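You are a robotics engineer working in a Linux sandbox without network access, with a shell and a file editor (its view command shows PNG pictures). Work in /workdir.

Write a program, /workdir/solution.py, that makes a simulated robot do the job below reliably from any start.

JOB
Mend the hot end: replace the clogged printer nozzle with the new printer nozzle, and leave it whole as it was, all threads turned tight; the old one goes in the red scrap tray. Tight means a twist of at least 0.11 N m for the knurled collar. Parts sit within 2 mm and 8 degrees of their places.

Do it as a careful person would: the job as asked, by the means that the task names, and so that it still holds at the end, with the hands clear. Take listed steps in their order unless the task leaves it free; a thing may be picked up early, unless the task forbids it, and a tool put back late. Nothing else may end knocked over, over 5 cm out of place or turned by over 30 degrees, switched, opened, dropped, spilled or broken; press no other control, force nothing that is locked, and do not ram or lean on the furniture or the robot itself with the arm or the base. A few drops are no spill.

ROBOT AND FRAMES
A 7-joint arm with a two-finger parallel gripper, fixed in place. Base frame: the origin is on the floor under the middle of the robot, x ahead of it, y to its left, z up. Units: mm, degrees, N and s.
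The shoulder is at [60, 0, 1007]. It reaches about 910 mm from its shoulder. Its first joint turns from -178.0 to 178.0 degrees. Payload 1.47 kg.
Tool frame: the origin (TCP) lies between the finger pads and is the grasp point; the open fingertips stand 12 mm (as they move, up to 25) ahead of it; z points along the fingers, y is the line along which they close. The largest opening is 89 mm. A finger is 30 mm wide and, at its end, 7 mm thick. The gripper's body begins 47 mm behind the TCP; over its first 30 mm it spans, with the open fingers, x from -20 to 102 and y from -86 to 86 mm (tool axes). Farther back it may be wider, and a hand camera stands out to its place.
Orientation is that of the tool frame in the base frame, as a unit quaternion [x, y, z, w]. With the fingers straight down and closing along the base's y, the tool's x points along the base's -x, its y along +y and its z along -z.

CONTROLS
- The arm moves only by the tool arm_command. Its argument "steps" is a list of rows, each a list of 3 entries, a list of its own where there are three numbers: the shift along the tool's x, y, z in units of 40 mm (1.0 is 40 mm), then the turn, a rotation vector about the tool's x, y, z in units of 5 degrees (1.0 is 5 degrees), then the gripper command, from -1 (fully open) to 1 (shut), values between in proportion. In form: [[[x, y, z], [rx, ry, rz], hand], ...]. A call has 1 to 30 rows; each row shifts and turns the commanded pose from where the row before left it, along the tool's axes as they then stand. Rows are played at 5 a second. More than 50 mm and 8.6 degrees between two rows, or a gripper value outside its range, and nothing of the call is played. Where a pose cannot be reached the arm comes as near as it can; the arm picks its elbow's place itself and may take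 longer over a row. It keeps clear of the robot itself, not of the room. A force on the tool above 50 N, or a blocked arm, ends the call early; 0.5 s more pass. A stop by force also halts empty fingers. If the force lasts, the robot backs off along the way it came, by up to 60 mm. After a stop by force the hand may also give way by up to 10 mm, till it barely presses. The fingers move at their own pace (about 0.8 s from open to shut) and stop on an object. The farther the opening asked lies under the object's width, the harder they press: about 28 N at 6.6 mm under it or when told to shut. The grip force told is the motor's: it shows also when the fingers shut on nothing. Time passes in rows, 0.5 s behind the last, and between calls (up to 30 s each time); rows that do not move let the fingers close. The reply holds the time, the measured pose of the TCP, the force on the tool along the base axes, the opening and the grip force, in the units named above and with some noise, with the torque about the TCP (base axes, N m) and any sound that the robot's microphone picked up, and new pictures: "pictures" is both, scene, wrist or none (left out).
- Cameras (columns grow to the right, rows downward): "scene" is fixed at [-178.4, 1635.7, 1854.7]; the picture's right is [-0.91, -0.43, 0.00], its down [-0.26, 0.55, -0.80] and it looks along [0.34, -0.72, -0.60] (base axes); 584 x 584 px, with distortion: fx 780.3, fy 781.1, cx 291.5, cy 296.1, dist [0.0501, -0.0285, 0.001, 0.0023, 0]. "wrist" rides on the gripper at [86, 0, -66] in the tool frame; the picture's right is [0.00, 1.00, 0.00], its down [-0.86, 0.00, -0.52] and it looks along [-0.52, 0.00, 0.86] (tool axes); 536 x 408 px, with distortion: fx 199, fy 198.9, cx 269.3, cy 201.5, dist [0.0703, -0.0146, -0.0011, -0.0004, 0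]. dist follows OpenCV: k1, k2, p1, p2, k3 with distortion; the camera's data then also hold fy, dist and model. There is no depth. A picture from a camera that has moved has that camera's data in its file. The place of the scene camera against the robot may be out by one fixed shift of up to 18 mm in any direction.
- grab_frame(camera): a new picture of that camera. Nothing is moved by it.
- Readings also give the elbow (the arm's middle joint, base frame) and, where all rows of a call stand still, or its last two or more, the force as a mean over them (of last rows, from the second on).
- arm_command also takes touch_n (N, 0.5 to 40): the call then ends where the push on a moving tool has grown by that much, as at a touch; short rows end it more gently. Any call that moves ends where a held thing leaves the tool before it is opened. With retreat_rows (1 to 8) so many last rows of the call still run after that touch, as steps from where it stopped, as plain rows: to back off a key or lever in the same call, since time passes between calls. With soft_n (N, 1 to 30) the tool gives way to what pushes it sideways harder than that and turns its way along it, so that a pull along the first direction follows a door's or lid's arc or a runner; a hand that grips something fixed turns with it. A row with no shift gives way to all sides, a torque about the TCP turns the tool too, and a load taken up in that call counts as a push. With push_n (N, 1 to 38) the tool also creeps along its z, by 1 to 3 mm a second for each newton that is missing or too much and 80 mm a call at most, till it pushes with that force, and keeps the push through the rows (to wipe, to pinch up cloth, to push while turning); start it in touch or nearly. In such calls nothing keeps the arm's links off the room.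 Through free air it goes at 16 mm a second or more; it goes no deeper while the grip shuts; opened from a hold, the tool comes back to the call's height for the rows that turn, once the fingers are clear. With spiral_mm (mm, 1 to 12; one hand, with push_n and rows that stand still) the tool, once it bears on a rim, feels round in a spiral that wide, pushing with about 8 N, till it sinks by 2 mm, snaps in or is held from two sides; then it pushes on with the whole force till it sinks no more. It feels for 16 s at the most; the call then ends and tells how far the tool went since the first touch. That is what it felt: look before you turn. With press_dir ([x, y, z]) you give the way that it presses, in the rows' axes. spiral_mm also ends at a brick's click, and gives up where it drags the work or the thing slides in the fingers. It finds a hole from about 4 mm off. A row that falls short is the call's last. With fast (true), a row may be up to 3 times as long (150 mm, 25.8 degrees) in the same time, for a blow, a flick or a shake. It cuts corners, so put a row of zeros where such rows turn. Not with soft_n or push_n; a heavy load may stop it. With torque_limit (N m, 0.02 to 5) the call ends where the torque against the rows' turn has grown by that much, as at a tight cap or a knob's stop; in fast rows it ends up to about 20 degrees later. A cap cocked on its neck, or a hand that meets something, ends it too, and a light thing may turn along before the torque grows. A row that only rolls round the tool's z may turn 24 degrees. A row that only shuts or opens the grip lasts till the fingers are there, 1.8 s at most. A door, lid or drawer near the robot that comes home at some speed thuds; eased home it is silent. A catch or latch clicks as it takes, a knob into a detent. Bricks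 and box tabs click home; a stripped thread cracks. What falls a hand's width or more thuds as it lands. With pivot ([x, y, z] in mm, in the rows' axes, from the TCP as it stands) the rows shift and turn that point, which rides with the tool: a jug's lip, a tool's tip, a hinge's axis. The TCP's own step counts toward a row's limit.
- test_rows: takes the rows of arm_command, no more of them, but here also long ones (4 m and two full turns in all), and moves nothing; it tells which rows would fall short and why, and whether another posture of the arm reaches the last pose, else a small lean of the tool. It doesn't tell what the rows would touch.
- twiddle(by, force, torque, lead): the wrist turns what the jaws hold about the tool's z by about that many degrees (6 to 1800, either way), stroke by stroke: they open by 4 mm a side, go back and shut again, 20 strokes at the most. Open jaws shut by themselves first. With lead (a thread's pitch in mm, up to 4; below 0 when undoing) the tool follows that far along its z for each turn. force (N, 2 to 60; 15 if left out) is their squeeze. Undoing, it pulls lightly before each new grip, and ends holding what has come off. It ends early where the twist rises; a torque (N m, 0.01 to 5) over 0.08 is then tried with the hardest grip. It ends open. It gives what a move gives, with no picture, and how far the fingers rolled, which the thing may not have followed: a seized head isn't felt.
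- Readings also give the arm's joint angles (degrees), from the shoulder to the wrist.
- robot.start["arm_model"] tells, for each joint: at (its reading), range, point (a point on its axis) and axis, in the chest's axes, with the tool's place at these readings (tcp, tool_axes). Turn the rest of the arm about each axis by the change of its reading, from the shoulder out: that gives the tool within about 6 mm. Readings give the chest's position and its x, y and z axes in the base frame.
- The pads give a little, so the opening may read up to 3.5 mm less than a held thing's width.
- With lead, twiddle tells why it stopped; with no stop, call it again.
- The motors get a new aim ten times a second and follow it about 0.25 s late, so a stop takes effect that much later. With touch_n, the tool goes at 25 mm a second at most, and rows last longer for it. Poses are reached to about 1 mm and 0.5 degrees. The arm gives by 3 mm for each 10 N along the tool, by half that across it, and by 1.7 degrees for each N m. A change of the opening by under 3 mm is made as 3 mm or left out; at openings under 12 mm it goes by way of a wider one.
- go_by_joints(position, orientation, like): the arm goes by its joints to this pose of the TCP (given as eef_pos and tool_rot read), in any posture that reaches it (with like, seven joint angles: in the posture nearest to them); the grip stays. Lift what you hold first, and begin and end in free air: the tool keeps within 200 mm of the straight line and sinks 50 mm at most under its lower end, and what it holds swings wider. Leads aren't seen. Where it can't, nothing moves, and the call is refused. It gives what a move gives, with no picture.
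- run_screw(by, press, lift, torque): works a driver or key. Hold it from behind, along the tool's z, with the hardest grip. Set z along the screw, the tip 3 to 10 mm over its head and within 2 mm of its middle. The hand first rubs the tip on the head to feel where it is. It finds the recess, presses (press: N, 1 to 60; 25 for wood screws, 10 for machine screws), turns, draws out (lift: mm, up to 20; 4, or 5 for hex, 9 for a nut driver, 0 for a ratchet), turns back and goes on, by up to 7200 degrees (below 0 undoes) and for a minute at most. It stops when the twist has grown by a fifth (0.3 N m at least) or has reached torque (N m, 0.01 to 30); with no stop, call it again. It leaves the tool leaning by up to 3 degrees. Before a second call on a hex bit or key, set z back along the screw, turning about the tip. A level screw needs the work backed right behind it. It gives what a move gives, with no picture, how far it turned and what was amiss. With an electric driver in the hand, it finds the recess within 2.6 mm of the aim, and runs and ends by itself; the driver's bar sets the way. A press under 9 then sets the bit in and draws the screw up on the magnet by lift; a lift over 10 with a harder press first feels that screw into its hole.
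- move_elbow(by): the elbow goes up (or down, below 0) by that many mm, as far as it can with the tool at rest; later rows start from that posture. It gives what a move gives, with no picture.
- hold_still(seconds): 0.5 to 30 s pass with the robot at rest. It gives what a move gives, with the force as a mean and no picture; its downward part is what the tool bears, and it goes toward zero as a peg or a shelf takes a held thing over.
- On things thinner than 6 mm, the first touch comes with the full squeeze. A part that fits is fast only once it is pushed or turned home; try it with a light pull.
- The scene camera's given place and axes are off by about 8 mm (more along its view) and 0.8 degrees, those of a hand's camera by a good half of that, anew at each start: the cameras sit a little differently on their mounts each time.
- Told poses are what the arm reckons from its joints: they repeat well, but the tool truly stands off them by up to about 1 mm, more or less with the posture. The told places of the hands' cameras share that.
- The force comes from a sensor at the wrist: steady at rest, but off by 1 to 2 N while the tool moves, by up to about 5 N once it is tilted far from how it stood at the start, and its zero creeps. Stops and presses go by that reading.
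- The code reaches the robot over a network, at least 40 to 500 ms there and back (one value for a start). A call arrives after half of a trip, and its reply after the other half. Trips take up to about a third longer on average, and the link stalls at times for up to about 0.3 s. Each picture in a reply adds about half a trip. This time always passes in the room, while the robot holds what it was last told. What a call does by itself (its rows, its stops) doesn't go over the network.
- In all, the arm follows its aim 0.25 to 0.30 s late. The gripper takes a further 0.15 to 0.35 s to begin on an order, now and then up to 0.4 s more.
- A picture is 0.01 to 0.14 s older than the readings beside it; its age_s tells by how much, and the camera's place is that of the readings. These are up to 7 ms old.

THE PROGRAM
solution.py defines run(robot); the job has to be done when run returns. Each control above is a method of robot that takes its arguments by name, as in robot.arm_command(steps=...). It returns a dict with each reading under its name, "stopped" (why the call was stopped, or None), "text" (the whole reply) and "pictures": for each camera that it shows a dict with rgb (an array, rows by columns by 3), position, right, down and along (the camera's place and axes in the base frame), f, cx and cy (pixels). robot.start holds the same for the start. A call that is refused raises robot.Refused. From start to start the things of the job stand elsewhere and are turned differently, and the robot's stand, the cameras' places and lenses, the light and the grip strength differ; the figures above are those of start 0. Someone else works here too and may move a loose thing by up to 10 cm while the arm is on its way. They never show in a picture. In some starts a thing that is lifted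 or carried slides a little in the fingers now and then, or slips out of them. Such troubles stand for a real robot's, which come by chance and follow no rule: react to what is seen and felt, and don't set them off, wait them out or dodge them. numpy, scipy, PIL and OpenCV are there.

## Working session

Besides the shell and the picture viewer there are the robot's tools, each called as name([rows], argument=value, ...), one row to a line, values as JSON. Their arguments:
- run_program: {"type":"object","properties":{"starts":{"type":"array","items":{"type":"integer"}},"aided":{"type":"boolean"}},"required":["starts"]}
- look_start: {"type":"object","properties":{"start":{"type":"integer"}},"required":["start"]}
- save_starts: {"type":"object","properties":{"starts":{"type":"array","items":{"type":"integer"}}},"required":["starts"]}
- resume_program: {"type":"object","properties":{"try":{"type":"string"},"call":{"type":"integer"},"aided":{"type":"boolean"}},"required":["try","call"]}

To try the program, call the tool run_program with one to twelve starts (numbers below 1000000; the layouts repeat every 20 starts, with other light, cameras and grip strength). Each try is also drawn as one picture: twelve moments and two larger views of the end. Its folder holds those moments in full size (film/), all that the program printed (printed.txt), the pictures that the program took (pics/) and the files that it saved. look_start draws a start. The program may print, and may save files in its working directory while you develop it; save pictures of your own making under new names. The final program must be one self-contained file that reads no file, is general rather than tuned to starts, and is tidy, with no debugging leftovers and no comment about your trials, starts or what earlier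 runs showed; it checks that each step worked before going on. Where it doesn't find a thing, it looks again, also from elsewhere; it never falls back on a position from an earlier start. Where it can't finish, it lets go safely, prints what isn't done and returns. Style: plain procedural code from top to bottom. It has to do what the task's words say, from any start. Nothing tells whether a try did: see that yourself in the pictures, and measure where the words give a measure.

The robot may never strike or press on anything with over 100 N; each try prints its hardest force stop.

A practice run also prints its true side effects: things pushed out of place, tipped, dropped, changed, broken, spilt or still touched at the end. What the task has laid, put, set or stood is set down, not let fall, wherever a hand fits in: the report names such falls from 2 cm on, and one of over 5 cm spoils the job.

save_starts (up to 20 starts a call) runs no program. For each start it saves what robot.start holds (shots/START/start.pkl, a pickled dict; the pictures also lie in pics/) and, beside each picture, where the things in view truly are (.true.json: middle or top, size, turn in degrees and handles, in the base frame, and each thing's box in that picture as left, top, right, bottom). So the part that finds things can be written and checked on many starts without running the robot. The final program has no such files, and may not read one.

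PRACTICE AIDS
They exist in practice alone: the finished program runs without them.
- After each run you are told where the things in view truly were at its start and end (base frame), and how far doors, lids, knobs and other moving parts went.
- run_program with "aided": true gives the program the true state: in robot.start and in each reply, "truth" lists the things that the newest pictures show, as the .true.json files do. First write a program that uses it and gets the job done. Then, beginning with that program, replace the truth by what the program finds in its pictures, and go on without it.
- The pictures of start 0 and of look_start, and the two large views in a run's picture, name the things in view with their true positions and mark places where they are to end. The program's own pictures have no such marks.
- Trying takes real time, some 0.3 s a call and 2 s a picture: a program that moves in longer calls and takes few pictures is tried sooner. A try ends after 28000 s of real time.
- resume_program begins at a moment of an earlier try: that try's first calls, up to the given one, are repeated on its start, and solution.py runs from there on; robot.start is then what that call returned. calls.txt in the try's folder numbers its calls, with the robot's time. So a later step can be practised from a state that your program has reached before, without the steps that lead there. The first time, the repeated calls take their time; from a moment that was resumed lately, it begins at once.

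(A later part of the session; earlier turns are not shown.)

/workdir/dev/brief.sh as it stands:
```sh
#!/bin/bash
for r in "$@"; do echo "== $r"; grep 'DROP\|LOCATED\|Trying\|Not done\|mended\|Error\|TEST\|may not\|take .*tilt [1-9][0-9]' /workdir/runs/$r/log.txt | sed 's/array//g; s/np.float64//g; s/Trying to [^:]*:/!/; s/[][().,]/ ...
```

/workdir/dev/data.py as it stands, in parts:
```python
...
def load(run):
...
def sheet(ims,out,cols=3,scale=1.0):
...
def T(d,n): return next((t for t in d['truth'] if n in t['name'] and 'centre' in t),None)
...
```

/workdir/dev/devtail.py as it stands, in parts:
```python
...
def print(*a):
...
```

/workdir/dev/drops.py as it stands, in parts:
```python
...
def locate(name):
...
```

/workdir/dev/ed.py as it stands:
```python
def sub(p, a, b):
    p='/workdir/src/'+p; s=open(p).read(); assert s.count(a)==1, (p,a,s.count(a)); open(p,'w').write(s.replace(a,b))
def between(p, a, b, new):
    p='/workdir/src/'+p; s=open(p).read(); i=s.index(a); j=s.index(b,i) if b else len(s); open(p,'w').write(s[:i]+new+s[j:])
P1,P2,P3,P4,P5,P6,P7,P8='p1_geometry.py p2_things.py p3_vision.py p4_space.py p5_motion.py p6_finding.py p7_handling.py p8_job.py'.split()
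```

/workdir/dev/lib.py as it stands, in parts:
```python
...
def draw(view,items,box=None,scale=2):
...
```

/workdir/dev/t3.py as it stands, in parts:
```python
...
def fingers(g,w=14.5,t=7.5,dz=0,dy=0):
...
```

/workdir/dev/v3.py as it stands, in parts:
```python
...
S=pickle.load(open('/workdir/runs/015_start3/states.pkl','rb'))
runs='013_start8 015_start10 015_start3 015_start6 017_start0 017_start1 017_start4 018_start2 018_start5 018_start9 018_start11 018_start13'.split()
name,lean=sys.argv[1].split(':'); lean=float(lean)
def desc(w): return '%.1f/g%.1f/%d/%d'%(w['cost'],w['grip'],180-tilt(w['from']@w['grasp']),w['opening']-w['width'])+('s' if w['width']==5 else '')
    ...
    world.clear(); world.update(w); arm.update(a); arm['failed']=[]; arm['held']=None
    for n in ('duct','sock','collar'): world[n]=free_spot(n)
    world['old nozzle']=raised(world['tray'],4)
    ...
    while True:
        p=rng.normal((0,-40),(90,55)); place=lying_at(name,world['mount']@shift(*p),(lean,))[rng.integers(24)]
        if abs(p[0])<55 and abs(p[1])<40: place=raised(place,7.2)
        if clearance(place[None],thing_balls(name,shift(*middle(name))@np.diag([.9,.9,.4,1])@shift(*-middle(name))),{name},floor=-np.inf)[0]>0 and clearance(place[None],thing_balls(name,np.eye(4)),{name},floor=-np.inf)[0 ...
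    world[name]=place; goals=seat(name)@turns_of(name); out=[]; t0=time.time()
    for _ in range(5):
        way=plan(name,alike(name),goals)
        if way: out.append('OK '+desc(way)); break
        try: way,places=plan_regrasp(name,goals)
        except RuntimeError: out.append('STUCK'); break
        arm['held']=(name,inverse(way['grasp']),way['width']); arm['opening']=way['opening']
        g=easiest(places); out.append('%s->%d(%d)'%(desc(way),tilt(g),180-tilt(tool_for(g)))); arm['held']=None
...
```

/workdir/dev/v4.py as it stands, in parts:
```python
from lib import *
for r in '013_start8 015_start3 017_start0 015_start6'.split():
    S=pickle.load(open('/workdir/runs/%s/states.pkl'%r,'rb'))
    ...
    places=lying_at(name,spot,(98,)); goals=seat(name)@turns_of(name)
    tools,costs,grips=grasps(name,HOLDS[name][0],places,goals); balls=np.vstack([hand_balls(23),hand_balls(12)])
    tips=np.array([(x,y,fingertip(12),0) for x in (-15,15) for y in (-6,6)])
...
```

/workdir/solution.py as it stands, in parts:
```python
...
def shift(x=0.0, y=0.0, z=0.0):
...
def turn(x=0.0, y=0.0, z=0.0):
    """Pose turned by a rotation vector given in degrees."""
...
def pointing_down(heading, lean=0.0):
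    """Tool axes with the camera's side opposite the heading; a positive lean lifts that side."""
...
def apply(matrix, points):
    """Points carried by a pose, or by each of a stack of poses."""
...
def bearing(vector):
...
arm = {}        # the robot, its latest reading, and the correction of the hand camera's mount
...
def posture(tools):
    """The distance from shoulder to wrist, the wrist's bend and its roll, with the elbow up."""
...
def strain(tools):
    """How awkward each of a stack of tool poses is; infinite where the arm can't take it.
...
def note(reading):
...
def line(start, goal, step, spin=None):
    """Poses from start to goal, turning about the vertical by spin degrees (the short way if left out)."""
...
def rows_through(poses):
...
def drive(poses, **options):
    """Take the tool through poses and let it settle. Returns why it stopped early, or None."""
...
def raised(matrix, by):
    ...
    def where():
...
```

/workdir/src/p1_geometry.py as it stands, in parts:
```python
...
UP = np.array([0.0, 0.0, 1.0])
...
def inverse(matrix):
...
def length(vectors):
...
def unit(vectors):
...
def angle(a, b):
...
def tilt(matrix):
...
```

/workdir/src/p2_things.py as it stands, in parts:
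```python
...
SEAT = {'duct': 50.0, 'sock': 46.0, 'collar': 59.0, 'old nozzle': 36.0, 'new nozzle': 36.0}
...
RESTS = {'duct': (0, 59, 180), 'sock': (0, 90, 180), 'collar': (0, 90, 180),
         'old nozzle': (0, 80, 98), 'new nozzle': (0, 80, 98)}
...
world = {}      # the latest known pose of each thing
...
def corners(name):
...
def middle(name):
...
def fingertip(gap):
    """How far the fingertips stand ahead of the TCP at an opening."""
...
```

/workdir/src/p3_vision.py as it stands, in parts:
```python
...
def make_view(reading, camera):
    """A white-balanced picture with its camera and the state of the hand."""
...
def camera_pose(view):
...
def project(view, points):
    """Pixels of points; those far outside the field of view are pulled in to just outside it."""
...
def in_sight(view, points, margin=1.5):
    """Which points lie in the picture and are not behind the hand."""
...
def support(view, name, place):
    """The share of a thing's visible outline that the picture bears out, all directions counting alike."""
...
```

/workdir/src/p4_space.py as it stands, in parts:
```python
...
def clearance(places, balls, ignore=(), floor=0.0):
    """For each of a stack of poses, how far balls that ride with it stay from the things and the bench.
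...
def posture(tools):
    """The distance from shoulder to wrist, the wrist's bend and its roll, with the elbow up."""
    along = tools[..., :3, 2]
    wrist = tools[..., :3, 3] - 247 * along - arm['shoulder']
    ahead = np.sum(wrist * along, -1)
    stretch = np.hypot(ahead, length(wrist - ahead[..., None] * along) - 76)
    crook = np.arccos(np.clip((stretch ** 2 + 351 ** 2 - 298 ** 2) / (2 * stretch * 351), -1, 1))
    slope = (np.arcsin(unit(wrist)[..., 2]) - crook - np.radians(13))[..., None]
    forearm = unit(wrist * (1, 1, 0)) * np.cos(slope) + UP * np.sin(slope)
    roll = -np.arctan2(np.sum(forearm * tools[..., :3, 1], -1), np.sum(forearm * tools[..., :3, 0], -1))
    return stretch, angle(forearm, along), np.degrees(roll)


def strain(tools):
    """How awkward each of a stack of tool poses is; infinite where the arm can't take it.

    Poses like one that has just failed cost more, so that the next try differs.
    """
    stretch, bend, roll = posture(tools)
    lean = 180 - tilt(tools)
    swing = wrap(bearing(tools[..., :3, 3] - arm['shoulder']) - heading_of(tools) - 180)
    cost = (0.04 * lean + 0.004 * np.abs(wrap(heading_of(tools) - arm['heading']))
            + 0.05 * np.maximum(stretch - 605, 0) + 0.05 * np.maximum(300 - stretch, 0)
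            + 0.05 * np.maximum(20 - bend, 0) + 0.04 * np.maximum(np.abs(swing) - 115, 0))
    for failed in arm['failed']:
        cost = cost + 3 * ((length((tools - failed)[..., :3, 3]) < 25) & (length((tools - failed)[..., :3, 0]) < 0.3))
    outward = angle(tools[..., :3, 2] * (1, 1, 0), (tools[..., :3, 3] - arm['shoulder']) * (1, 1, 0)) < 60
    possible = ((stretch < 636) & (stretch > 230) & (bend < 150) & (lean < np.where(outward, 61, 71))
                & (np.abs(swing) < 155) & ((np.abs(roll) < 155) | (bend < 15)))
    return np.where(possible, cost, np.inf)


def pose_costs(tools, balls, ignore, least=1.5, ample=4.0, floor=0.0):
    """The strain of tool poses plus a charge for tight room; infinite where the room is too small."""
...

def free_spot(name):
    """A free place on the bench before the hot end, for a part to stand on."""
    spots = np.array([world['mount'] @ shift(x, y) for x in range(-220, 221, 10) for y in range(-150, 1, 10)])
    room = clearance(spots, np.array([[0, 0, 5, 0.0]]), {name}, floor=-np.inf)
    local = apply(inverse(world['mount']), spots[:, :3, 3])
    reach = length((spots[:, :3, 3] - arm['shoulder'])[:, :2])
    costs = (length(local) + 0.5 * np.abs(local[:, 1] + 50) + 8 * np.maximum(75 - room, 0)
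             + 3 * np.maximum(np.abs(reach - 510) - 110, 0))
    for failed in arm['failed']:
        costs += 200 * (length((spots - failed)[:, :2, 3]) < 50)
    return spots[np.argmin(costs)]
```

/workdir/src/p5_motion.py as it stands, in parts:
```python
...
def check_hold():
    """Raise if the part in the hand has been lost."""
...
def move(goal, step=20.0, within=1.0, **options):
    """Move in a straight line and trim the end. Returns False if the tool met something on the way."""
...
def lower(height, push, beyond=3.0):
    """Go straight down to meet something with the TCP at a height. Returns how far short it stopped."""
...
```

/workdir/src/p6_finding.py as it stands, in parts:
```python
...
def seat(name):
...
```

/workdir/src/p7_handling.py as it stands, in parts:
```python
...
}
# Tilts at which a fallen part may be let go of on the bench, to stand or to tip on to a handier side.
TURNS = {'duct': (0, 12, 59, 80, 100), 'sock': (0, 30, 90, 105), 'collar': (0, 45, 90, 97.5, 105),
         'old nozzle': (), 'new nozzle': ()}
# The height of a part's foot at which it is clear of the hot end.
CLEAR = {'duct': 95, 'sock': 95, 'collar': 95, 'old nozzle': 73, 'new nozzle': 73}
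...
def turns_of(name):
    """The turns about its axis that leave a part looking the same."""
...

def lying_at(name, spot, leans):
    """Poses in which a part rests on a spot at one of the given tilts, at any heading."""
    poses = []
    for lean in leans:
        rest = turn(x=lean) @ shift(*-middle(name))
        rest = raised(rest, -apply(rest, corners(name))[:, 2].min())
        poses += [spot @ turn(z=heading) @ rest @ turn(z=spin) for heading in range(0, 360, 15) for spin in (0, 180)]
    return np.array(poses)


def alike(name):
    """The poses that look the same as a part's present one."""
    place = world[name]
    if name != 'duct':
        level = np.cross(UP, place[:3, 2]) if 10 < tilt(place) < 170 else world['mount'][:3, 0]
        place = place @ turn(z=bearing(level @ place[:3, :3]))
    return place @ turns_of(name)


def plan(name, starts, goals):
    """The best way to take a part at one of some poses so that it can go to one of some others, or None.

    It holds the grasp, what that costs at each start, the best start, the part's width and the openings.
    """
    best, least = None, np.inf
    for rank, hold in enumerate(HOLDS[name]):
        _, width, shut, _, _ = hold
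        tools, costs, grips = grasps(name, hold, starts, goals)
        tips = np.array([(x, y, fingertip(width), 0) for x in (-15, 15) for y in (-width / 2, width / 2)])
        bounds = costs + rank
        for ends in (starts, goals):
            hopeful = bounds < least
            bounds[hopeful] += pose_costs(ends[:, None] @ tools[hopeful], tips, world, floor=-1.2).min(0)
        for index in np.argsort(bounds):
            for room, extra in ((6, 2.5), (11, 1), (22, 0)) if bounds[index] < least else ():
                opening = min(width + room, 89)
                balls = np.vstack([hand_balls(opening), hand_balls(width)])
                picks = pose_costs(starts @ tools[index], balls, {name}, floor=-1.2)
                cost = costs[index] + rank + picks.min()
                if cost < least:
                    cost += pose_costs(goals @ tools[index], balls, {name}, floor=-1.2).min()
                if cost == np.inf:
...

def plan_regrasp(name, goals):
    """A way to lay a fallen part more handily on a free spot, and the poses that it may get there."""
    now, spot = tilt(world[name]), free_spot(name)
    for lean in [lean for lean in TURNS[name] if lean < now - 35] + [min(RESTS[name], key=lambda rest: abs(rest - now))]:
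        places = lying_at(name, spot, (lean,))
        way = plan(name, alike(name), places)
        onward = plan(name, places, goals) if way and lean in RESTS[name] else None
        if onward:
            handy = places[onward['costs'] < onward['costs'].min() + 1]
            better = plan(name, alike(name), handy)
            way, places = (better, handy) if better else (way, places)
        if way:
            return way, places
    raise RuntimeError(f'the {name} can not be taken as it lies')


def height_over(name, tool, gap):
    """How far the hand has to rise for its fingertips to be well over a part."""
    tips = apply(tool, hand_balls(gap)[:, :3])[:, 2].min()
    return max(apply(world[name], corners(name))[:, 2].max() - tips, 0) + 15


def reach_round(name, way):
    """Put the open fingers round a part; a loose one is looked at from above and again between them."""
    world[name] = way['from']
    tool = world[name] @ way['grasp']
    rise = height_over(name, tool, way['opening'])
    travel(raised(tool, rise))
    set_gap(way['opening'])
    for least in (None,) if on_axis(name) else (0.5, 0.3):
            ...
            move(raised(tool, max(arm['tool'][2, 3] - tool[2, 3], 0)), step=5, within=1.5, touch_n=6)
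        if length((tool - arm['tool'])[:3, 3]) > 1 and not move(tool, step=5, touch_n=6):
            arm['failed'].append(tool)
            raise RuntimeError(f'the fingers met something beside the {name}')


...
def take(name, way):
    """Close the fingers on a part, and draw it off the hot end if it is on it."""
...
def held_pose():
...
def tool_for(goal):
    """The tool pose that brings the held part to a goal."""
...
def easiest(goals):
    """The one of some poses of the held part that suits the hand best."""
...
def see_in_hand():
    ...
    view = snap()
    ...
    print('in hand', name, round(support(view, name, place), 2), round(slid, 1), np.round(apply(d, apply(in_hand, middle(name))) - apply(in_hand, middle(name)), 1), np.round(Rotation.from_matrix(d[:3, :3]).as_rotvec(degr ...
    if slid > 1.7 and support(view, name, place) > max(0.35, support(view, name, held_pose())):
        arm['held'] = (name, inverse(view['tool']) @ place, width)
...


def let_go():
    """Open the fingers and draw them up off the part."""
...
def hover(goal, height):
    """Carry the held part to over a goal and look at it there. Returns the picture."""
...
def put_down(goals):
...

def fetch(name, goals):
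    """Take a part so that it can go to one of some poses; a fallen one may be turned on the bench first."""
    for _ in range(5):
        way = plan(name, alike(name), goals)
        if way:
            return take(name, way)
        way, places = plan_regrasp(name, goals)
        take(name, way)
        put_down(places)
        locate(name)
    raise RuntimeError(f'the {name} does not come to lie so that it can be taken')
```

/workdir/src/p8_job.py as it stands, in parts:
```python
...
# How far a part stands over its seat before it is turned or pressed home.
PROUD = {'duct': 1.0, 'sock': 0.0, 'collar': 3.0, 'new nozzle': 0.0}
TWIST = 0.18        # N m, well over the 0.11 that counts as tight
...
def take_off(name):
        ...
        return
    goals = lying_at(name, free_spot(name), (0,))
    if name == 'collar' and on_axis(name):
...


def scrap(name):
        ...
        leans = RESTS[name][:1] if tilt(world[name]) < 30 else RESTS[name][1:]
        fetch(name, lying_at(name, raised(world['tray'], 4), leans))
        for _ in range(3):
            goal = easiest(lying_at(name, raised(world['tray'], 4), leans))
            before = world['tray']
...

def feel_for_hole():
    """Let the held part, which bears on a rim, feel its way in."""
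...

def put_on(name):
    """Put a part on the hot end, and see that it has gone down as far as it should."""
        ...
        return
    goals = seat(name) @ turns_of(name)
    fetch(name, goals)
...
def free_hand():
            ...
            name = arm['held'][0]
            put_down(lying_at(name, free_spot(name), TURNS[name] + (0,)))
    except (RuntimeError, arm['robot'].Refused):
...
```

```bash
cd /workdir; python3 -c "
import pickle,glob,numpy as np
s=pickle.load(open(sorted(glob.glob('shots/*/start.pkl'))[0],'rb'))
m=s['arm_model']
for k,v in m.items(): print(k, np.round(v,2).tolist() if not isinstance(v,str) else v)
"; grep -h "TEST" runs/01[5-9]*/log.txt runs/019*/printed.txt | cut -c1-250 | head
```

```text
at [74.53, -27.61, -0.58, 136.53, -0.34, 71.11, -106.0]
range [[-175.0, 175.0], [-116.0, 118.0], [-175.0, 175.0], [-3.0, 181.0], [-175.0, 175.0], [-95.0, 178.0], [-175.0, 175.0]]
point [[60.0, 0.0, 0.0], [60.0, 0.0, 0.0], [23.8, -130.9, 259.6], [36.7, -86.2, 284.0], [132.7, 249.5, 246.2], [132.7, 249.5, 246.2], [153.5, 322.5, 149.2]]
axis [[0.0, 0.0, 1.0], [-0.96, 0.27, 0.0], [-0.12, -0.45, 0.89], [-0.96, 0.28, 0.0], [0.26, 0.91, -0.32], [-0.96, 0.27, -0.0], [0.0, -0.0, -1.0]]Traceback (most recent call last):
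  File "<string>", line 5, in <module>
    for k,v in m.items(): print(k, np.round(v,2).tolist() if not isinstance(v,str) else v)
                                   ~~~~~~~~^^^^^
    return _wrapfunc(a, 'round', decimals=decimals, out=out)
    return _wrapit(obj, method, *args, **kwds)
    result = getattr(arr, method)(*args, **kwds)
numpy._core._exceptions._UFuncOutputCastingError: Cannot cast ufunc 'multiply' output from dtype('float64') to dtype('bool') with casting rule 'same_kind'
```

```bash
cd /workdir; cat src/p[1-5]*.py > solution.py; cat >> solution.py <<'E'
def run(robot):
    note(robot.start); arm.update(robot=robot, grip=-1.0, held=None, failed=[], heading=0, shoulder=np.array([60,0,1007.]))
    side = bearing(arm['tool'][:3, 3] - arm['shoulder'])
    def at(r, z, sw, lean): return shift(*(np.array([60,0,0]) + apply(turn(z=side), (r, 0, z)))) @ pointing_down(side + 180 + sw, lean)
    drive(line(arm['tool'], at(420, 1030, 0, 0), 25))
    print(arm['reading']['joint angles'])
    for r in (380, 470, 560):
        for lean in (53, 68):
            out = ''; mine = ''
            for sw in range(-150, 151, 15):
                g = at(r, 755, sw, lean); h = raised(g, 70)
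                path = line(arm['tool'], h, 25, sw) + line(h, g, 20)
                t = robot.test_rows(steps=rows_through(path[::-1 - len(path) // 30][::-1]))['text']
                out += '+' if 'every row is in reach' in t else '-'; mine += '+' if np.isfinite(strain(g)) else '-'
            print(r, lean, out, mine)
    for sw in (0, 20, 45, 70, 100):
        drive(line(arm['tool'], at(420, 1030, sw, 0), 25))
        drive(line(arm['tool'], at(420, 950, sw, 65), 25)); g = at(420, 880, sw, 65); drive(line(arm['tool'], g, 25))
        print(sw, arm['reading']['joint angles'], np.round((arm['tool'] - g)[:3, 3]), arm['reading']['elbow'], np.round(posture(g)))
        drive(line(arm['tool'], at(420, 1030, sw, 0), 25)); print('   back', arm['reading']['joint angles'])
E
```

```text
(no output)
```

run_program(starts=[0], aided=true)

```text
start 0: the program ran to its end; ended at 117 s after 147 calls; force stops 0; side effects: none; picture: runs/024_start0/film.png
truly, at the start (base frame, mm): new printer nozzle middle [347.0, 767.0, 756.0], turned -55.0 degrees; blue silicone sock middle [460.0, 400.0, 791.0], turned -90.0 degrees; orange cooling duct middle [460.0, 400.0, 798.0], turned -90.0 degrees; clogged printer nozzle middle [460.0, 400.0, 793.0], turned -90.0 degrees; red scrap tray top [407.0, 117.0, 734.0], turned -99.0 degrees; red scrap tray middle [407.0, 117.0, 741.0], turned -99.0 degrees
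truly, at the end (base frame, mm): new printer nozzle middle [347.0, 767.0, 756.0], turned -55.0 degrees; blue silicone sock middle [460.0, 400.0, 791.0], turned -90.0 degrees; orange cooling duct middle [460.0, 400.0, 798.0], turned -90.0 degrees; clogged printer nozzle middle [460.0, 400.0, 793.0], turned -90.0 degrees; red scrap tray top [407.0, 117.0, 734.0], turned -99.0 degrees
[56.9, -11.6, 15.4, 118.3, 3.2, 73.2, -2.9]
380 53 +++++++++++++++++++++ ---------------------
380 68 ++++++++++-++++++++++ ---------------------
470 53 +++++++++++++++++++++ ---+-------------+---
470 68 ++++++++++-++++++++++ ---------------------
560 53 --+++++++++++++++++-- --+++++-------+++++--
560 68 ---+++++++++++++++--- ---++-----------++---
0 [94.4, 20.6, -21.1, 170.6, -2.4, -74.9, 7.5] [ 0. -0. -0.] [66.9, 150.1, 1264.0] [188.  53. 180.]
   back [42.4, -12.8, 28.4, 118.3, 6.4, 73.2, -5.3]
20 [72.3, -11.8, -8.5, 161.3, 136.0, 39.4, -158.6] [0. 0. 0.] [64.9, -11.1, 1304.1] [ 181.   55. -170.]
   back [49.4, -12.4, 22.3, 118.7, 4.7, 72.8, -23.9]
45 [64.6, -2.9, -14.3, 153.4, 95.3, 57.1, -147.6] [-0. -1.  0.] [87.0, 26.9, 1301.9] [ 234.   62. -163.]
   back [56.9, -11.3, 15.2, 118.1, 3.3, 73.2, -47.7]
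70 [55.0, 10.3, -10.1, 136.8, 70.0, 75.2, -146.1] [-1. -1.  0.] [126.9, 79.0, 1286.1] [ 329.   71. -157.]
   back [60.0, -11.6, 12.2, 118.6, 3.1, 72.7, -72.7]
100 [52.7, 26.0, -5.2, 112.5, 48.9, 93.3, -148.4] [-0.  1.  0.] [170.0, 136.9, 1248.1] [ 446.   86. -154.]
   back [65.5, -11.5, 7.4, 118.6, 1.7, 72.7, -101.2]
```

```bash
cd /workdir/dev; cat > e_.py <<'E'
from ed import *
sub(P4,'"""The distance from shoulder to wrist, the wrist\'s bend and its roll, with the elbow up."""','"""The distance from shoulder to wrist and the wrist\'s bend, with the elbow up."""')
sub(P4,'''    roll = -np.arctan2(np.sum(forearm * tools[..., :3, 1], -1), np.sum(forearm * tools[..., :3, 0], -1))
    return stretch, angle(forearm, along), np.degrees(roll)''','''    return stretch, angle(forearm, along)''')
sub(P4,"stretch, bend, roll = posture","stretch, bend = posture")
sub(P4,'''(1, 1, 0)) < 60
    possible = ((stretch < 636) & (stretch > 230) & (bend < 150) & (lean < np.where(outward, 61, 71))
                & (np.abs(swing) < 155) & ((np.abs(roll) < 155) | (bend < 15)))''','''(1, 1, 0)) < 40
    possible = ((stretch < 636) & (stretch > 230) & (bend < 150) & (lean < np.where(outward, 61, 71))
                & (np.abs(swing) < 155))''')
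E
python3 e_.py
export OMP_NUM_THREADS=1; timeout 280 python3 v3.py "new nozzle:98" 0 & (timeout 280 python3 v3.py collar:180 0;python3 v3.py sock:180 0 6; python3 v3.py duct:180 0 8; python3 v3.py duct:59 0 6) > /tmp/o2; wait; cat /tmp/o2
```

```text
start8 [ 11. -47.] OK 13.9/g4.3/52/6 2s
start10 [  9. -69.] 2.6/g8.8/2/22s->98(2) OK 10.4/g4.4/57/22 24s
start3 [117.  12.] 1.3/g25.4/1/22s->98(1) OK 8.2/g6.4/68/22 21s
start6 [-209.  -52.] 1.5/g25.4/1/22s->98(1) OK 8.2/g6.4/68/22 18s
start0 [-49. -57.] 2.0/g24.4/1/22s->98(1) OK 8.5/g6.4/68/22 19s
start1 [-83. -65.] 2.6/g25.4/1/22s->98(1) OK 8.9/g6.4/68/22 16s
start4 [-91. -52.] 1.9/g25.4/1/22s->98(1) OK 8.9/g7.0/68/22 16s
start2 [-59. -47.] OK 12.8/g4.4/57/11 3s
start5 [ 134. -109.] 2.4/g7.9/1/22->98(1) OK 10.7/g4.4/57/22 15s
start9 [121.   3.] 2.8/g8.2/2/22->98(2) OK 8.6/g6.4/68/22 18s
start11 [131.  68.] OK 10.2/g4.4/57/22 6s
start13 [162.  32.] 2.4/g25.4/1/22s->98(1) 1.3/g25.4/1/22s->98(1) 1.3/g25.4/1/22s->98(1) 1.3/g25.4/1/22s->98(1) 1.3/g25.4/1/22s->98(1) 64s
start8 [  9. -69.] 9.7/g4.0/19/22->90(70) OK 6.5/g8.0/19/22 5s
start10 [117.  12.] 9.6/g3.9/24/22->97(57) 2.3/g12.3/5/22->44(39) OK 0.1/g7.9/0/22 2s
start3 [   4. -168.] 9.6/g4.0/19/22->90(70) OK 6.1/g8.0/19/22 7s
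start6 [-112.  -80.] 9.9/g4.0/19/22->90(70) OK 6.3/g8.0/19/22 9s
start0 [-12.  35.] 1.9/g7.9/0/22->180(0) 9.4/g4.0/19/22->90(70) OK 6.4/g8.0/19/22 13s
start1 [  8. -81.] 7.9/g6.0/14/22->97(67) OK 6.3/g8.0/19/22 1s
start4 [-41. -28.] 5.4/g8.0/19/22->90(70) OK 6.7/g8.0/19/22 5s
start2 [ 134. -109.] 9.2/g4.0/19/22->90(70) OK 5.5/g8.0/19/22 5s
start5 [ 70. -25.] 10.9/g3.9/24/22->90(65) OK 6.5/g8.0/19/22 7s
start9 [131.  68.] 11.0/g4.0/19/22->90(70) OK 6.0/g8.0/19/22 8s
start11 [  32. -106.] 9.6/g4.0/19/22->90(70) OK 6.3/g8.0/19/22 9s
start13 [  59. -111.] 9.8/g4.0/19/22->90(70) OK 6.1/g8.0/19/22 5s
start8 [ 11. -47.] 4.0/g14.5/35/22->90(54) OK 3.7/g14.9/30/22 2s
start10 [-48. -20.] 4.5/g14.8/54/22->90(35) OK 3.7/g14.8/35/22 8s
start3 [ 85. -79.] 3.7/g14.4/24/22->90(65) OK 3.7/g14.8/35/22 1s
start6 [   4. -168.] 3.6/g14.4/19/22->90(70) OK 5.3/g10.6/44/22 7s
start0 [-112.  -80.] 3.8/g14.5/35/22->90(54) OK 3.7/g14.8/40/22 1s
start1 [-12.  35.] 2.4/g14.3/0/22->180(0) 3.6/g14.5/35/22->90(54) OK 3.6/g14.7/24/22 22s
start8 [  9. -69.] 5.6/g26.7/69/12->80(30) OK 4.6/g17.9/59/12 1s
start10 [117.  12.] 7.2/g13.3/35/12->80(64) OK 7.1/g17.1/0/12 5s
start3 [-209.  -52.] 5.5/g22.5/35/12->80(64) OK 5.0/g15.6/23/12 1s
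start6 [123. -77.] 5.7/g22.3/30/12->80(69) OK 4.9/g15.1/14/12 1s
start0 [ 81. -35.] 5.6/g25.0/59/12->80(40) OK 4.6/g17.9/54/12 1s
start1 [-91. -52.] 5.4/g22.5/35/12->80(64) OK 4.5/g17.9/34/12 1s
start4 [ 134. -109.] 6.0/g26.7/70/12->80(30) OK 4.4/g19.8/59/12 1s
start2 [121.   3.] 5.5/g22.3/30/12->80(69) OK 5.0/g15.5/18/12 1s
start8 [  9. -69.] OK 4.9/g17.9/59/12 1s
start10 [33. 32.] 5.7/g23.9/3/12->11(42) OK 0.2/g8.0/0/22 10s
start3 [-114.  -74.] OK 5.5/g17.9/39/12 3s
start6 [   4. -168.] OK 5.7/g9.8/3/12 1s
start0 [-112.  -80.] OK 4.9/g17.9/59/12 1s
start1 [-49. -57.] OK 4.9/g17.9/59/12 0s
```

```bash
cd /workdir/dev; sed -i "s/for r in '013_start8 015_start3 017_start0 015_start6'/for r in '018_start13 015_start10'/" v4.py; sed -i 's/tools,costs,grips=grasps(name,HOLDS\[name\]\[0\],places,goals)/tools,costs,grips=grasps(name,HOLDS[name][0],places,goals)/' v4.py; python3 v4.py
```

```text
018_start13 {'mount': [-0.0, 0.0], 'duct': [-0.0, -120.0], 'sock': [120.0, -80.0], 'collar': [-120.0, -80.0], 'old nozzle': [243.0, -17.0], 'tray': [243.0, -17.0], 'stand': [-260.0, 11.0], 'new nozzle': [-155.0, -5.0]} spot [120.   0.] shoulder [ 240. -569.  276.]
   30.0 11 g7.0 pick 9 0 -48.7 goal 16 10 2.3
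   -30.0 11 g7.0 pick 9 0 -10.4 goal 12 7 2.3
   35.0 10 g6.8 pick 9 0 -38.8 goal 16 0 1.3
   -35.0 10 g6.8 pick 9 0 -7.5 goal 12 0 1.3
   40.0 5 g5.8 pick 12 0 -29.0 goal 15 0 0.9
   -40.0 5 g5.8 pick 15 0 -4.2 goal 11 0 0.9
   45.0 3 g4.5 pick 12 0 -18.8 goal 14 0 1.1
   -45.0 3 g4.5 pick 15 0 -0.7 goal 10 0 1.1
015_start10 {'mount': [0.0, -0.0], 'duct': [130.0, -50.0], 'sock': [-110.0, -90.0], 'collar': [-20.0, -110.0], 'old nozzle': [267.0, -40.0], 'tray': [267.0, -40.0], 'stand': [-259.0, 8.0], 'new nozzle': [-120.0, -7.0]} spot [-130.   -0.] shoulder [ 144. -467.  277.]
   30.0 11 g7.0 pick 10 0 -48.7 goal 21 11 2.3
   -30.0 11 g7.0 pick 10 0 -0.7 goal 21 9 2.3
   35.0 10 g6.8 pick 10 0 -38.8 goal 21 0 1.3
   -35.0 10 g6.8 pick 10 0 0.4 goal 21 0 1.3
   40.0 5 g5.8 pick 12 0 -29.0 goal 21 0 0.9
   -40.0 5 g5.8 pick 15 3 1.5 goal 21 0 0.9
   45.0 3 g4.5 pick 14 0 -18.8 goal 21 0 1.1
   -45.0 3 g4.5 pick 17 9 1.6 goal 21 0 1.1
```

```bash
cd /workdir/dev; cat > e_.py <<'E'
from ed import *
sub(P7,'''        tips = np.array([(x, y, fingertip(width), 0) for x in (-15, 15) for y in (-width / 2, width / 2)])
        bounds = costs + rank
        for ends in (starts, goals):
            hopeful = bounds < least
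            bounds[hopeful] += pose_costs(ends[:, None] @ tools[hopeful], tips, world, floor=-1.2).min(0)
''','''        tips = np.array([(x, width / 2, fingertip(width), 0) for x in range(-15, 16, 10)])
        bounds = costs + rank
        for ends in (goals, starts):
            hopeful = bounds < least
            bounds[hopeful] += pose_costs(ends[:, None] @ tools[hopeful], tips, set(world) - {'mount'}, floor=-1.2).min(0)
''')
between(P7,"# Tilts at which a fallen","# The height of a part's foot",'''# Tilts at which a fallen part, let go of on its edge, tips on to the next side towards upright.
TIPS = {'duct': (10, 90), 'sock': (25, 105), 'collar': (45, 102.5)}
''')
between(P7,"def lying_at","def alike",'''def lying_at(name, spots, leans):
    """Poses in which a part rests on one of some spots at one of some tilts, at any heading."""
    poses = []
    for lean in leans:
        rest = turn(x=lean) @ shift(*-middle(name))
        rest = raised(rest, -apply(rest, corners(name))[:, 2].min())
        poses += [spot @ turn(z=heading) @ rest @ turn(z=spin)
                  for spot in spots for heading in range(0, 360, 15) for spin in (0, 180)]
    return np.array(poses)


''')
between(P7,"def plan_regrasp","def height_over",'''def plan_regrasp(name, goals):
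    """The cheapest way to a fallen part's goals by way of a free spot: (whole cost, way there, poses there)."""
    now, spots = tilt(world[name]), free_spots(name, 5)
    options = [(np.inf, None, None)]
    for lean in [lean for lean in TIPS.get(name, ()) if lean < now - 35][-1:]:
        places = lying_at(name, spots[:3], (lean,))
        way = plan(name, alike(name), places)
        if way:
            options.append((way['cost'] + 1 + lean / 25, way, places))
    if len(options) == 1:
        places = lying_at(name, spots, (min(RESTS[name], key=lambda rest: abs(rest - now)),))
        onward = plan(name, places, goals) if now < 135 or 'nozzle' in name else None
        if onward:
            places = places[onward['costs'] < onward['costs'].min() + 1]
        way = plan(name, alike(name), places)
        if way:
            options.append((way['cost'] + 1 + (onward['cost'] if onward else 20), way, places))
    return min(options, key=lambda option: option[0])


''')
between(P7,"def fetch(",None,'''def fetch(name, goals):
    """Take a part so that it can go to one of some poses; a fallen one may be turned on the bench first."""
    for _ in range(5):
        way = plan(name, alike(name), goals)
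        direct = way['cost'] if way else np.inf
        cost, first, places = plan_regrasp(name, goals) if direct > 4 else (np.inf, None, None)
        if way and direct <= cost:
            return take(name, way)
        if not first:
            break
        take(name, first)
        put_down(places)
        locate(name)
    raise RuntimeError(f'the {name} can not be taken as it lies')


''')
between(P4,"def free_spot",None,'''def free_spots(name, count=1):
    """Free places on the bench before the hot end for a part to stand on, the best first."""
    spots = np.array([world['mount'] @ shift(x, y) for x in range(-220, 221, 10) for y in range(-150, 1, 10)])
    room = clearance(spots, np.array([[0, 0, 5, 0.0]]), {name}, floor=-np.inf)
    local = apply(inverse(world['mount']), spots[:, :3, 3])
    reach = length((spots[:, :3, 3] - arm['shoulder'])[:, :2])
    costs = (length(local) + 0.5 * np.abs(local[:, 1] + 50) + 8 * np.maximum(75 - room, 0)
             + 3 * np.maximum(np.abs(reach - 510) - 110, 0))
    for failed in arm['failed']:
        costs += 200 * (length((spots - failed)[:, :2, 3]) < 50)
    chosen = []
    for _ in range(count):
        chosen.append(spots[np.argmin(costs)])
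        costs += 1000 * (length((spots - chosen[-1])[:, :2, 3]) < 60)
    return chosen


''')
sub(P8,"lying_at(name, free_spot(name), (0,))","lying_at(name, free_spots(name), (0,))")
sub(P8,"fetch(name, lying_at(name, raised(world['tray'], 4), leans))","fetch(name, lying_at(name, [raised(world['tray'], 4)], leans))")
sub(P8,"easiest(lying_at(name, raised(world['tray'], 4), leans))","easiest(lying_at(name, [raised(world['tray'], 4)], leans))")
sub(P8,"lying_at(name, free_spot(name), TURNS[name] + (0,))","lying_at(name, free_spots(name, 3), RESTS[name] + TIPS.get(name, ()))")
sub(P8,"'new nozzle': 0.0}","'new nozzle': 2.0}")
sub(P8,"goals = seat(name) @ turns_of(name)","goals = raised(seat(name), PROUD[name]) @ turns_of(name)")
between(P8,"def feel_for_hole","def put_on",'''def feel_for_hole(width):
    """Let the held part, which bears on a rim, feel its way in."""
    down = arm['tool'][:3, :3].T @ -UP
    note(arm['robot'].arm_command(steps=[[[0, 0, 0], [0, 0, 0], arm['grip']]] * 5,
                                  push_n=5, spiral_mm=width, press_dir=down.tolist()))
    check_hold()


def insert(name, goals):
    """Lower the held part onto its seat as far as it goes with a light push, and let go of it.

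    Where it doesn't go on, it is tried to either side, the way that it can slide in the fingers.
    """
    goal = easiest(goals)
    clear = CLEAR[name] - SEAT[name] - PROUD[name]
    hover(goal, clear)
    tool = tool_for(goal)
    sideways = unit(np.cross(UP, tool[:3, 1]))
    for aside in (0, 4, -4, 8, -8):
        over = shift(*sideways * aside) @ raised(tool, clear)
        if length((over - arm['tool'])[:3, 3]) > 0.8:
            move(over, within=0.8)
        short = lower(tool[2, 3], 4)
        if short > 2.5:
            print('early', name, round(short, 1), np.round((arm['tool'] - tool)[:3, 3], 1))
            feel_for_hole(2 if 'nozzle' in name else 4)
            short = lower(tool[2, 3], 4) if arm['tool'][2, 3] > tool[2, 3] + 2.5 else 0
        print('insert', name, aside, round(arm['tool'][2, 3] - tool[2, 3], 1), np.round((arm['tool'] - tool)[:3, 3], 1))
        if short < 10:
            return let_go()
        move(raised(arm['tool'], over[2, 3] - arm['tool'][2, 3]), step=6, within=3)
    raise RuntimeError(f'the {name} does not go on')


''')
sub(P7,'''    if slid > 1.7 and support(view, name, place) > max(0.35, support(view, name, held_pose())):''','''    if slid > (5 if 'nozzle' in name else 1.7) and support(view, name, place) > max(0.55, support(view, name, held_pose()) + 0.1):''')
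sub(P7,'''        if length((tool - arm['tool'])[:3, 3]) > 1 and not move(tool, step=5, touch_n=6):
            arm['failed']''','''        if length((tool - arm['tool'])[:3, 3]) > 1:
            move(tool, step=4, touch_n=4)
        if length((tool - arm['tool'])[:3, 3]) > 3:
            arm['failed']''')
E
python3 e_.py
python3 - <<'E'
s=open('/workdir/dev/v3.py').read()
s=s.replace("free_spot(n)","free_spots(n)[0]").replace("lying_at(name,world['mount']@shift(*p)","lying_at(name,[world['mount']@shift(*p)]").replace("goals=seat(name)@","goals=raised(seat(name),PROUD[name])@").replace("rng.integers(24)","rng.integers(48)")
a=s.index("        if way: out"); b=s.index("        arm['held']=(name")
s=s[:a]+'''        direct=way['cost'] if way else np.inf
        cost,first,places=plan_regrasp(name,goals) if direct>4 else (np.inf,None,None)
        if way and direct<=cost: out.append('OK '+desc(way)); break
        if not first: out.append('STUCK'); break
        way=first
'''+s[b:]
open('/workdir/dev/v3.py','w').write(s)
E
export OMP_NUM_THREADS=1; timeout 400 python3 v3.py "new nozzle:98" 0 & (timeout 280 python3 v3.py collar:180 1;python3 v3.py sock:180 1 4; python3 v3.py duct:180 1 4) > /tmp/o2; wait; cat /tmp/o2
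```

```text
start8 [  9. -69.] 2.3/g8.8/2/22s->98(2) OK 7.6/g7.0/68/22 4s
start10 [117.  12.] 3.2/g8.5/1/22->98(1) OK 8.1/g6.4/68/22 4s
start3 [-209.  -52.] 3.2/g25.4/1/22s->98(1) OK 7.7/g6.4/68/22 3s
start6 [-49. -57.] 7.1/g10.2/29/11s->98(1) OK 7.5/g6.4/68/22 6s
start0 [ 81. -35.] 3.1/g9.1/2/22->98(2) OK 8.0/g6.4/68/22 4s
start1 [-91. -52.] OK 8.1/g7.0/68/22 1s
start4 [ 49. -28.] OK 7.1/g7.9/28/22 1s
start2 [ 32. -76.] 3.5/g25.4/1/22s->98(1) OK 8.2/g7.0/68/22 3s
start5 [ 134. -109.] 1.4/g25.4/1/22s->98(1) OK 7.3/g6.4/68/22 4s
start9 [121.   3.] 3.3/g25.4/1/22s->98(1) OK 7.7/g7.0/68/22 5s
start11 [131.  68.] 1.7/g24.4/1/22s->98(1) OK 7.3/g6.4/68/22 4s
start13 [118. -20.] 1.3/g25.4/1/22s->98(1) OK 7.6/g7.0/68/22 3s
start8 [31.  5.] 7.3/g5.6/59/22->102(17) 1.9/g11.1/14/22->45(30) OK 0.1/g7.9/0/22 3s
start10 [ 40. -70.] 5.1/g8.0/69/22->102(7) 1.8/g9.8/24/22->44(19) OK 0.1/g7.9/0/22 3s
start3 [ 26. -38.] 5.0/g7.9/9/22->102(67) 1.8/g11.7/9/22->44(35) OK 0.1/g7.9/0/22 6s
start6 [  4. -56.] 4.9/g8.0/69/22->102(7) 1.9/g11.7/9/22->44(35) OK 0.1/g7.9/0/22 3s
start0 [-25.  31.] 2.2/g7.9/0/22->180(0) 4.5/g8.1/59/22->102(17) 1.9/g11.1/14/22->45(30) OK 0.1/g7.9/0/22 9s
start1 [-16. -63.] 6.0/g7.9/9/22->102(67) 1.9/g11.1/14/22->45(30) OK 0.1/g7.9/0/22 3s
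start4 [-100.  -61.] 4.9/g8.0/70/22->102(7) 1.8/g9.3/29/22->45(15) OK 0.1/g7.9/0/22 2s
start2 [ 60. -68.] 5.8/g8.1/59/22->102(17) 1.8/g9.3/29/22->45(14) OK 0.1/g7.9/0/22 3s
start5 [-110.  -78.] 8.3/g6.0/9/22->102(67) 1.8/g11.7/9/22->44(35) OK 0.1/g7.9/0/22 3s
start9 [ -9. -35.] 5.0/g8.5/44/22->102(32) 1.8/g11.7/9/22->45(35) OK 0.1/g7.9/0/22 4s
start11 [ 80. -22.] 6.3/g7.9/10/22->102(67) 1.9/g11.1/14/22->45(30) OK 0.1/g7.9/0/22 3s
start13 [ 82. -41.] 6.7/g8.2/54/22->102(22) 1.8/g10.4/19/22->45(25) OK 0.1/g7.9/0/22 3s
start8 [-117.   10.] 3.0/g14.5/35/22->105(40) OK 4.3/g14.5/59/22 2s
start10 [ 26. -38.] 3.3/g14.3/9/22->105(64) OK 3.6/g14.9/30/22 2s
start3 [-66. -49.] 3.0/g14.3/9/22->105(64) OK 3.6/g14.8/35/22 1s
start6 [  4. -56.] 3.2/g14.3/9/22->105(64) 2.7/g17.4/0/22->25(64) OK 0.0/g14.3/0/22 6s
start8 [-117.   10.] 1.2/g21.8/0/12->180(0) 4.8/g25.0/59/12->90(30) 3.0/g23.0/8/12->9(40) OK 0.4/g8.0/0/22 16s
start10 [ 49. -81.] 5.5/g14.2/50/12->90(39) 3.0/g23.0/8/12->9(39) OK 0.4/g8.0/0/22 9s
start3 [ 54. -38.] 6.0/g5.4/0/22->180(0) 5.2/g24.1/50/12->90(39) 3.1/g23.0/8/12->9(39) OK 0.4/g8.0/0/22 18s
start6 [  91. -189.] 4.8/g22.0/19/12->90(70) 3.0/g22.8/4/12->9(44) OK 0.3/g8.0/0/22 10s
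```

```bash
cd /workdir/dev; ./brief.sh 018_start2 018_start5 018_start13 | grep -i "old\|==" | head -30; cat > v5.py <<'E'
from lib import *
ims=[]
for r,ids in (('018_start2',(26,27,28,34,37)),('018_start5',(27,28,29,34,39)),('018_start13',(33,34,35,82,83))):
    D=load(r)
    for i in ids:
        d=D[i]; arm['mount']=d['mount']; t=T(d,'clogged'); v=make_view(d,'wrist')
        if t is None: ims.append(np.zeros((240,240,3),np.uint8)); continue
        im=draw(v,[],box=(np.array(t['centre']),40),scale=3); cv2.putText(im,'%s %d %s t%d'%(r[9:],i,d['tag'][8:],t['tilt']),(3,12),0,.45,(255,255,0),1); ims.append(im)
sheet(ims,'m.png',5)
E
python3 v5.py
```

```text
== 018_start2
 347 DROP old nozzle 47 -4 84
 462 L old nozzle None true 15 39 10 106
 462 ! the old nozzle is not to be seen
 599 L old nozzle None true 15 39 10 106
 599 ! the old nozzle is not to be seen
 1129 L old nozzle 14 38 15 74 true 15 39 10 106
 1152 ! the old nozzle can not be taken as it lies
== 018_start5
 359 DROP old nozzle 117 -15 84
 526 L old nozzle None true 143 -29 18 116
 526 ! the old nozzle is not to be seen
 718 L old nozzle None true 143 -29 18 116
 718 ! the old nozzle is not to be seen
== 018_start13
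 313 DROP old nozzle 145 -10 84
 338 L old nozzle 141 -12 9 98 true 140 -11 9 98
 355 take old nozzle 223 tilt 98 lean 00 0 25 463 34
 381 DROP old nozzle 267 -14 59
 558 L old nozzle -155 -5 25 1 true 199 -21 21 127
 571 ! the old nozzle can not be taken as it lies
 741 L old nozzle 199 -21 21 127 true 199 -21 21 127
```

View /workdir/dev/m.png

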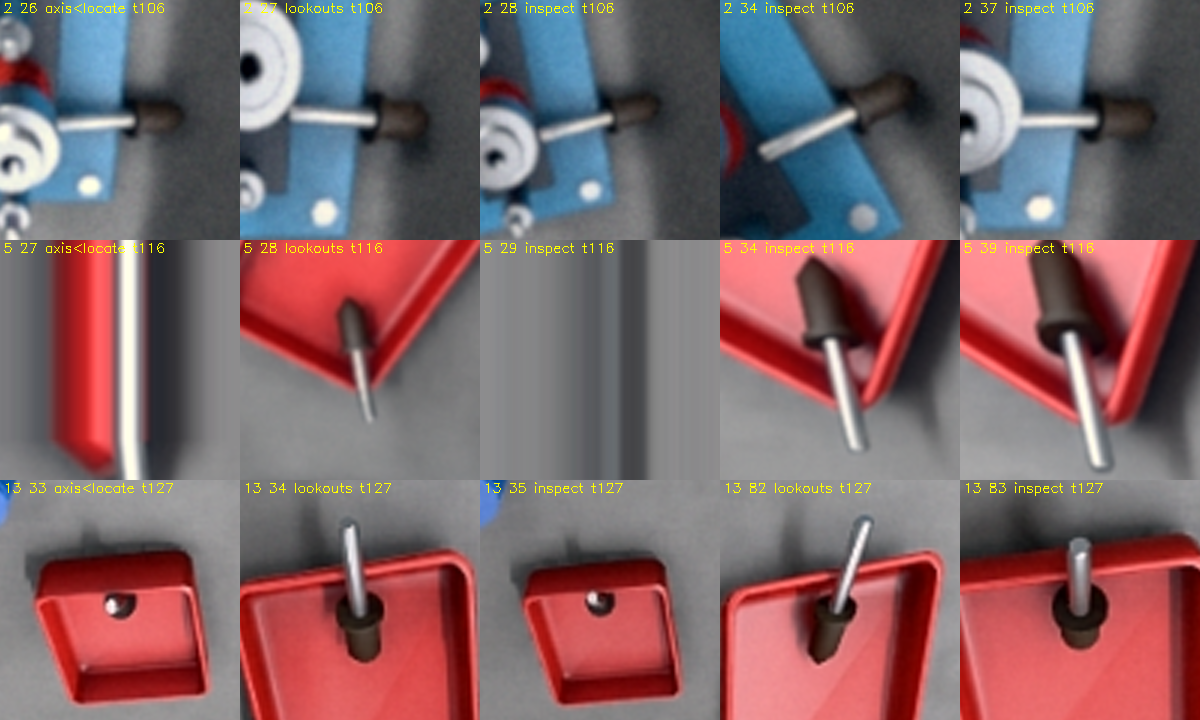

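```bash
cd /workdir/dev; cat > v6.py <<'E'
from lib import *
import os
for r in sorted(os.listdir('/workdir/runs')):
    if not os.path.exists('/workdir/runs/%s/data.pkl'%r) or r<'009' or r[:3] in('011','014','016'): continue
    D=load(r); out=[]; bg=[]
    for i,d in enumerate(D):
        if 'truth' not in d or 'wrist' not in d['pictures'] or 'mount' not in d: continue
        t=T(d,'clogged')
        if t is None: continue
        arm['mount']=d['mount']; v=make_view(d,'wrist'); c=np.array(t['centre'])
        if c[2]>780 or not in_sight(v,c[None],6)[0] or length(c-camera_pose(v)[:3,3])>330: continue
        u=project(v,c); k=int(28*199/length(c-camera_pose(v)[:3,3])); x,y=np.int32(u)
        p=cv2.GaussianBlur(v['rgb'],(0,0),1)[max(y-k,0):y+k,max(x-k,0):x+k].reshape(-1,3)
        hsv=cv2.cvtColor(p[None],cv2.COLOR_RGB2HSV)[0]
        m=(hsv[:,2]<110)&(hsv[:,1]<.5)&(hsv[:,0]>8)&(hsv[:,0]<60)&(hsv[:,1]>.1)&(hsv[:,2]>25)
        if m.sum()>15: out.append(np.r_[np.median(hsv[m],0),m.mean()])
        a=cv2.cvtColor(cv2.GaussianBlur(v['rgb'],(0,0),1)[:200],cv2.COLOR_RGB2HSV).reshape(-1,3); a=a[(a[:,2]<100)&(a[:,2]>25)&(a[:,1]<.45)]
        if len(a)>100: bg.append(np.mean((a[:,0]>8)&(a[:,0]<50)&(a[:,1]>.15)))
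    if out: print(r,len(out),np.median(out,0),np.min(out,0)[1:],'bg',np.round(np.median(bg),2) if bg else None)
E
python3 v6.py
```

```text
015_start10 4 [15.81  0.4  54.94  0.01] [ 0.38 49.58  0.01] bg 0.0
015_start3 5 [24.16  0.42 67.34  0.01] [ 0.34 63.94  0.01] bg 0.03
015_start6 6 [25.82  0.36 58.13  0.02] [ 0.31 52.03  0.02] bg 0.04
017_start4 9 [15.    0.4  58.41  0.03] [ 0.36 49.76  0.01] bg 0.01
018_start13 20 [20.46  0.38 64.03  0.03] [ 0.16 30.98  0.01] bg 0.0
018_start2 47 [19.22  0.2  51.87  0.04] [ 0.15 43.2   0.01] bg 0.02
018_start5 25 [12.13  0.24 81.95  0.04] [ 0.14 71.19  0.01] bg 0.0
018_start9 19 [17.77  0.44 50.64  0.02] [ 0.28 39.22  0.01] bg 0.04
```

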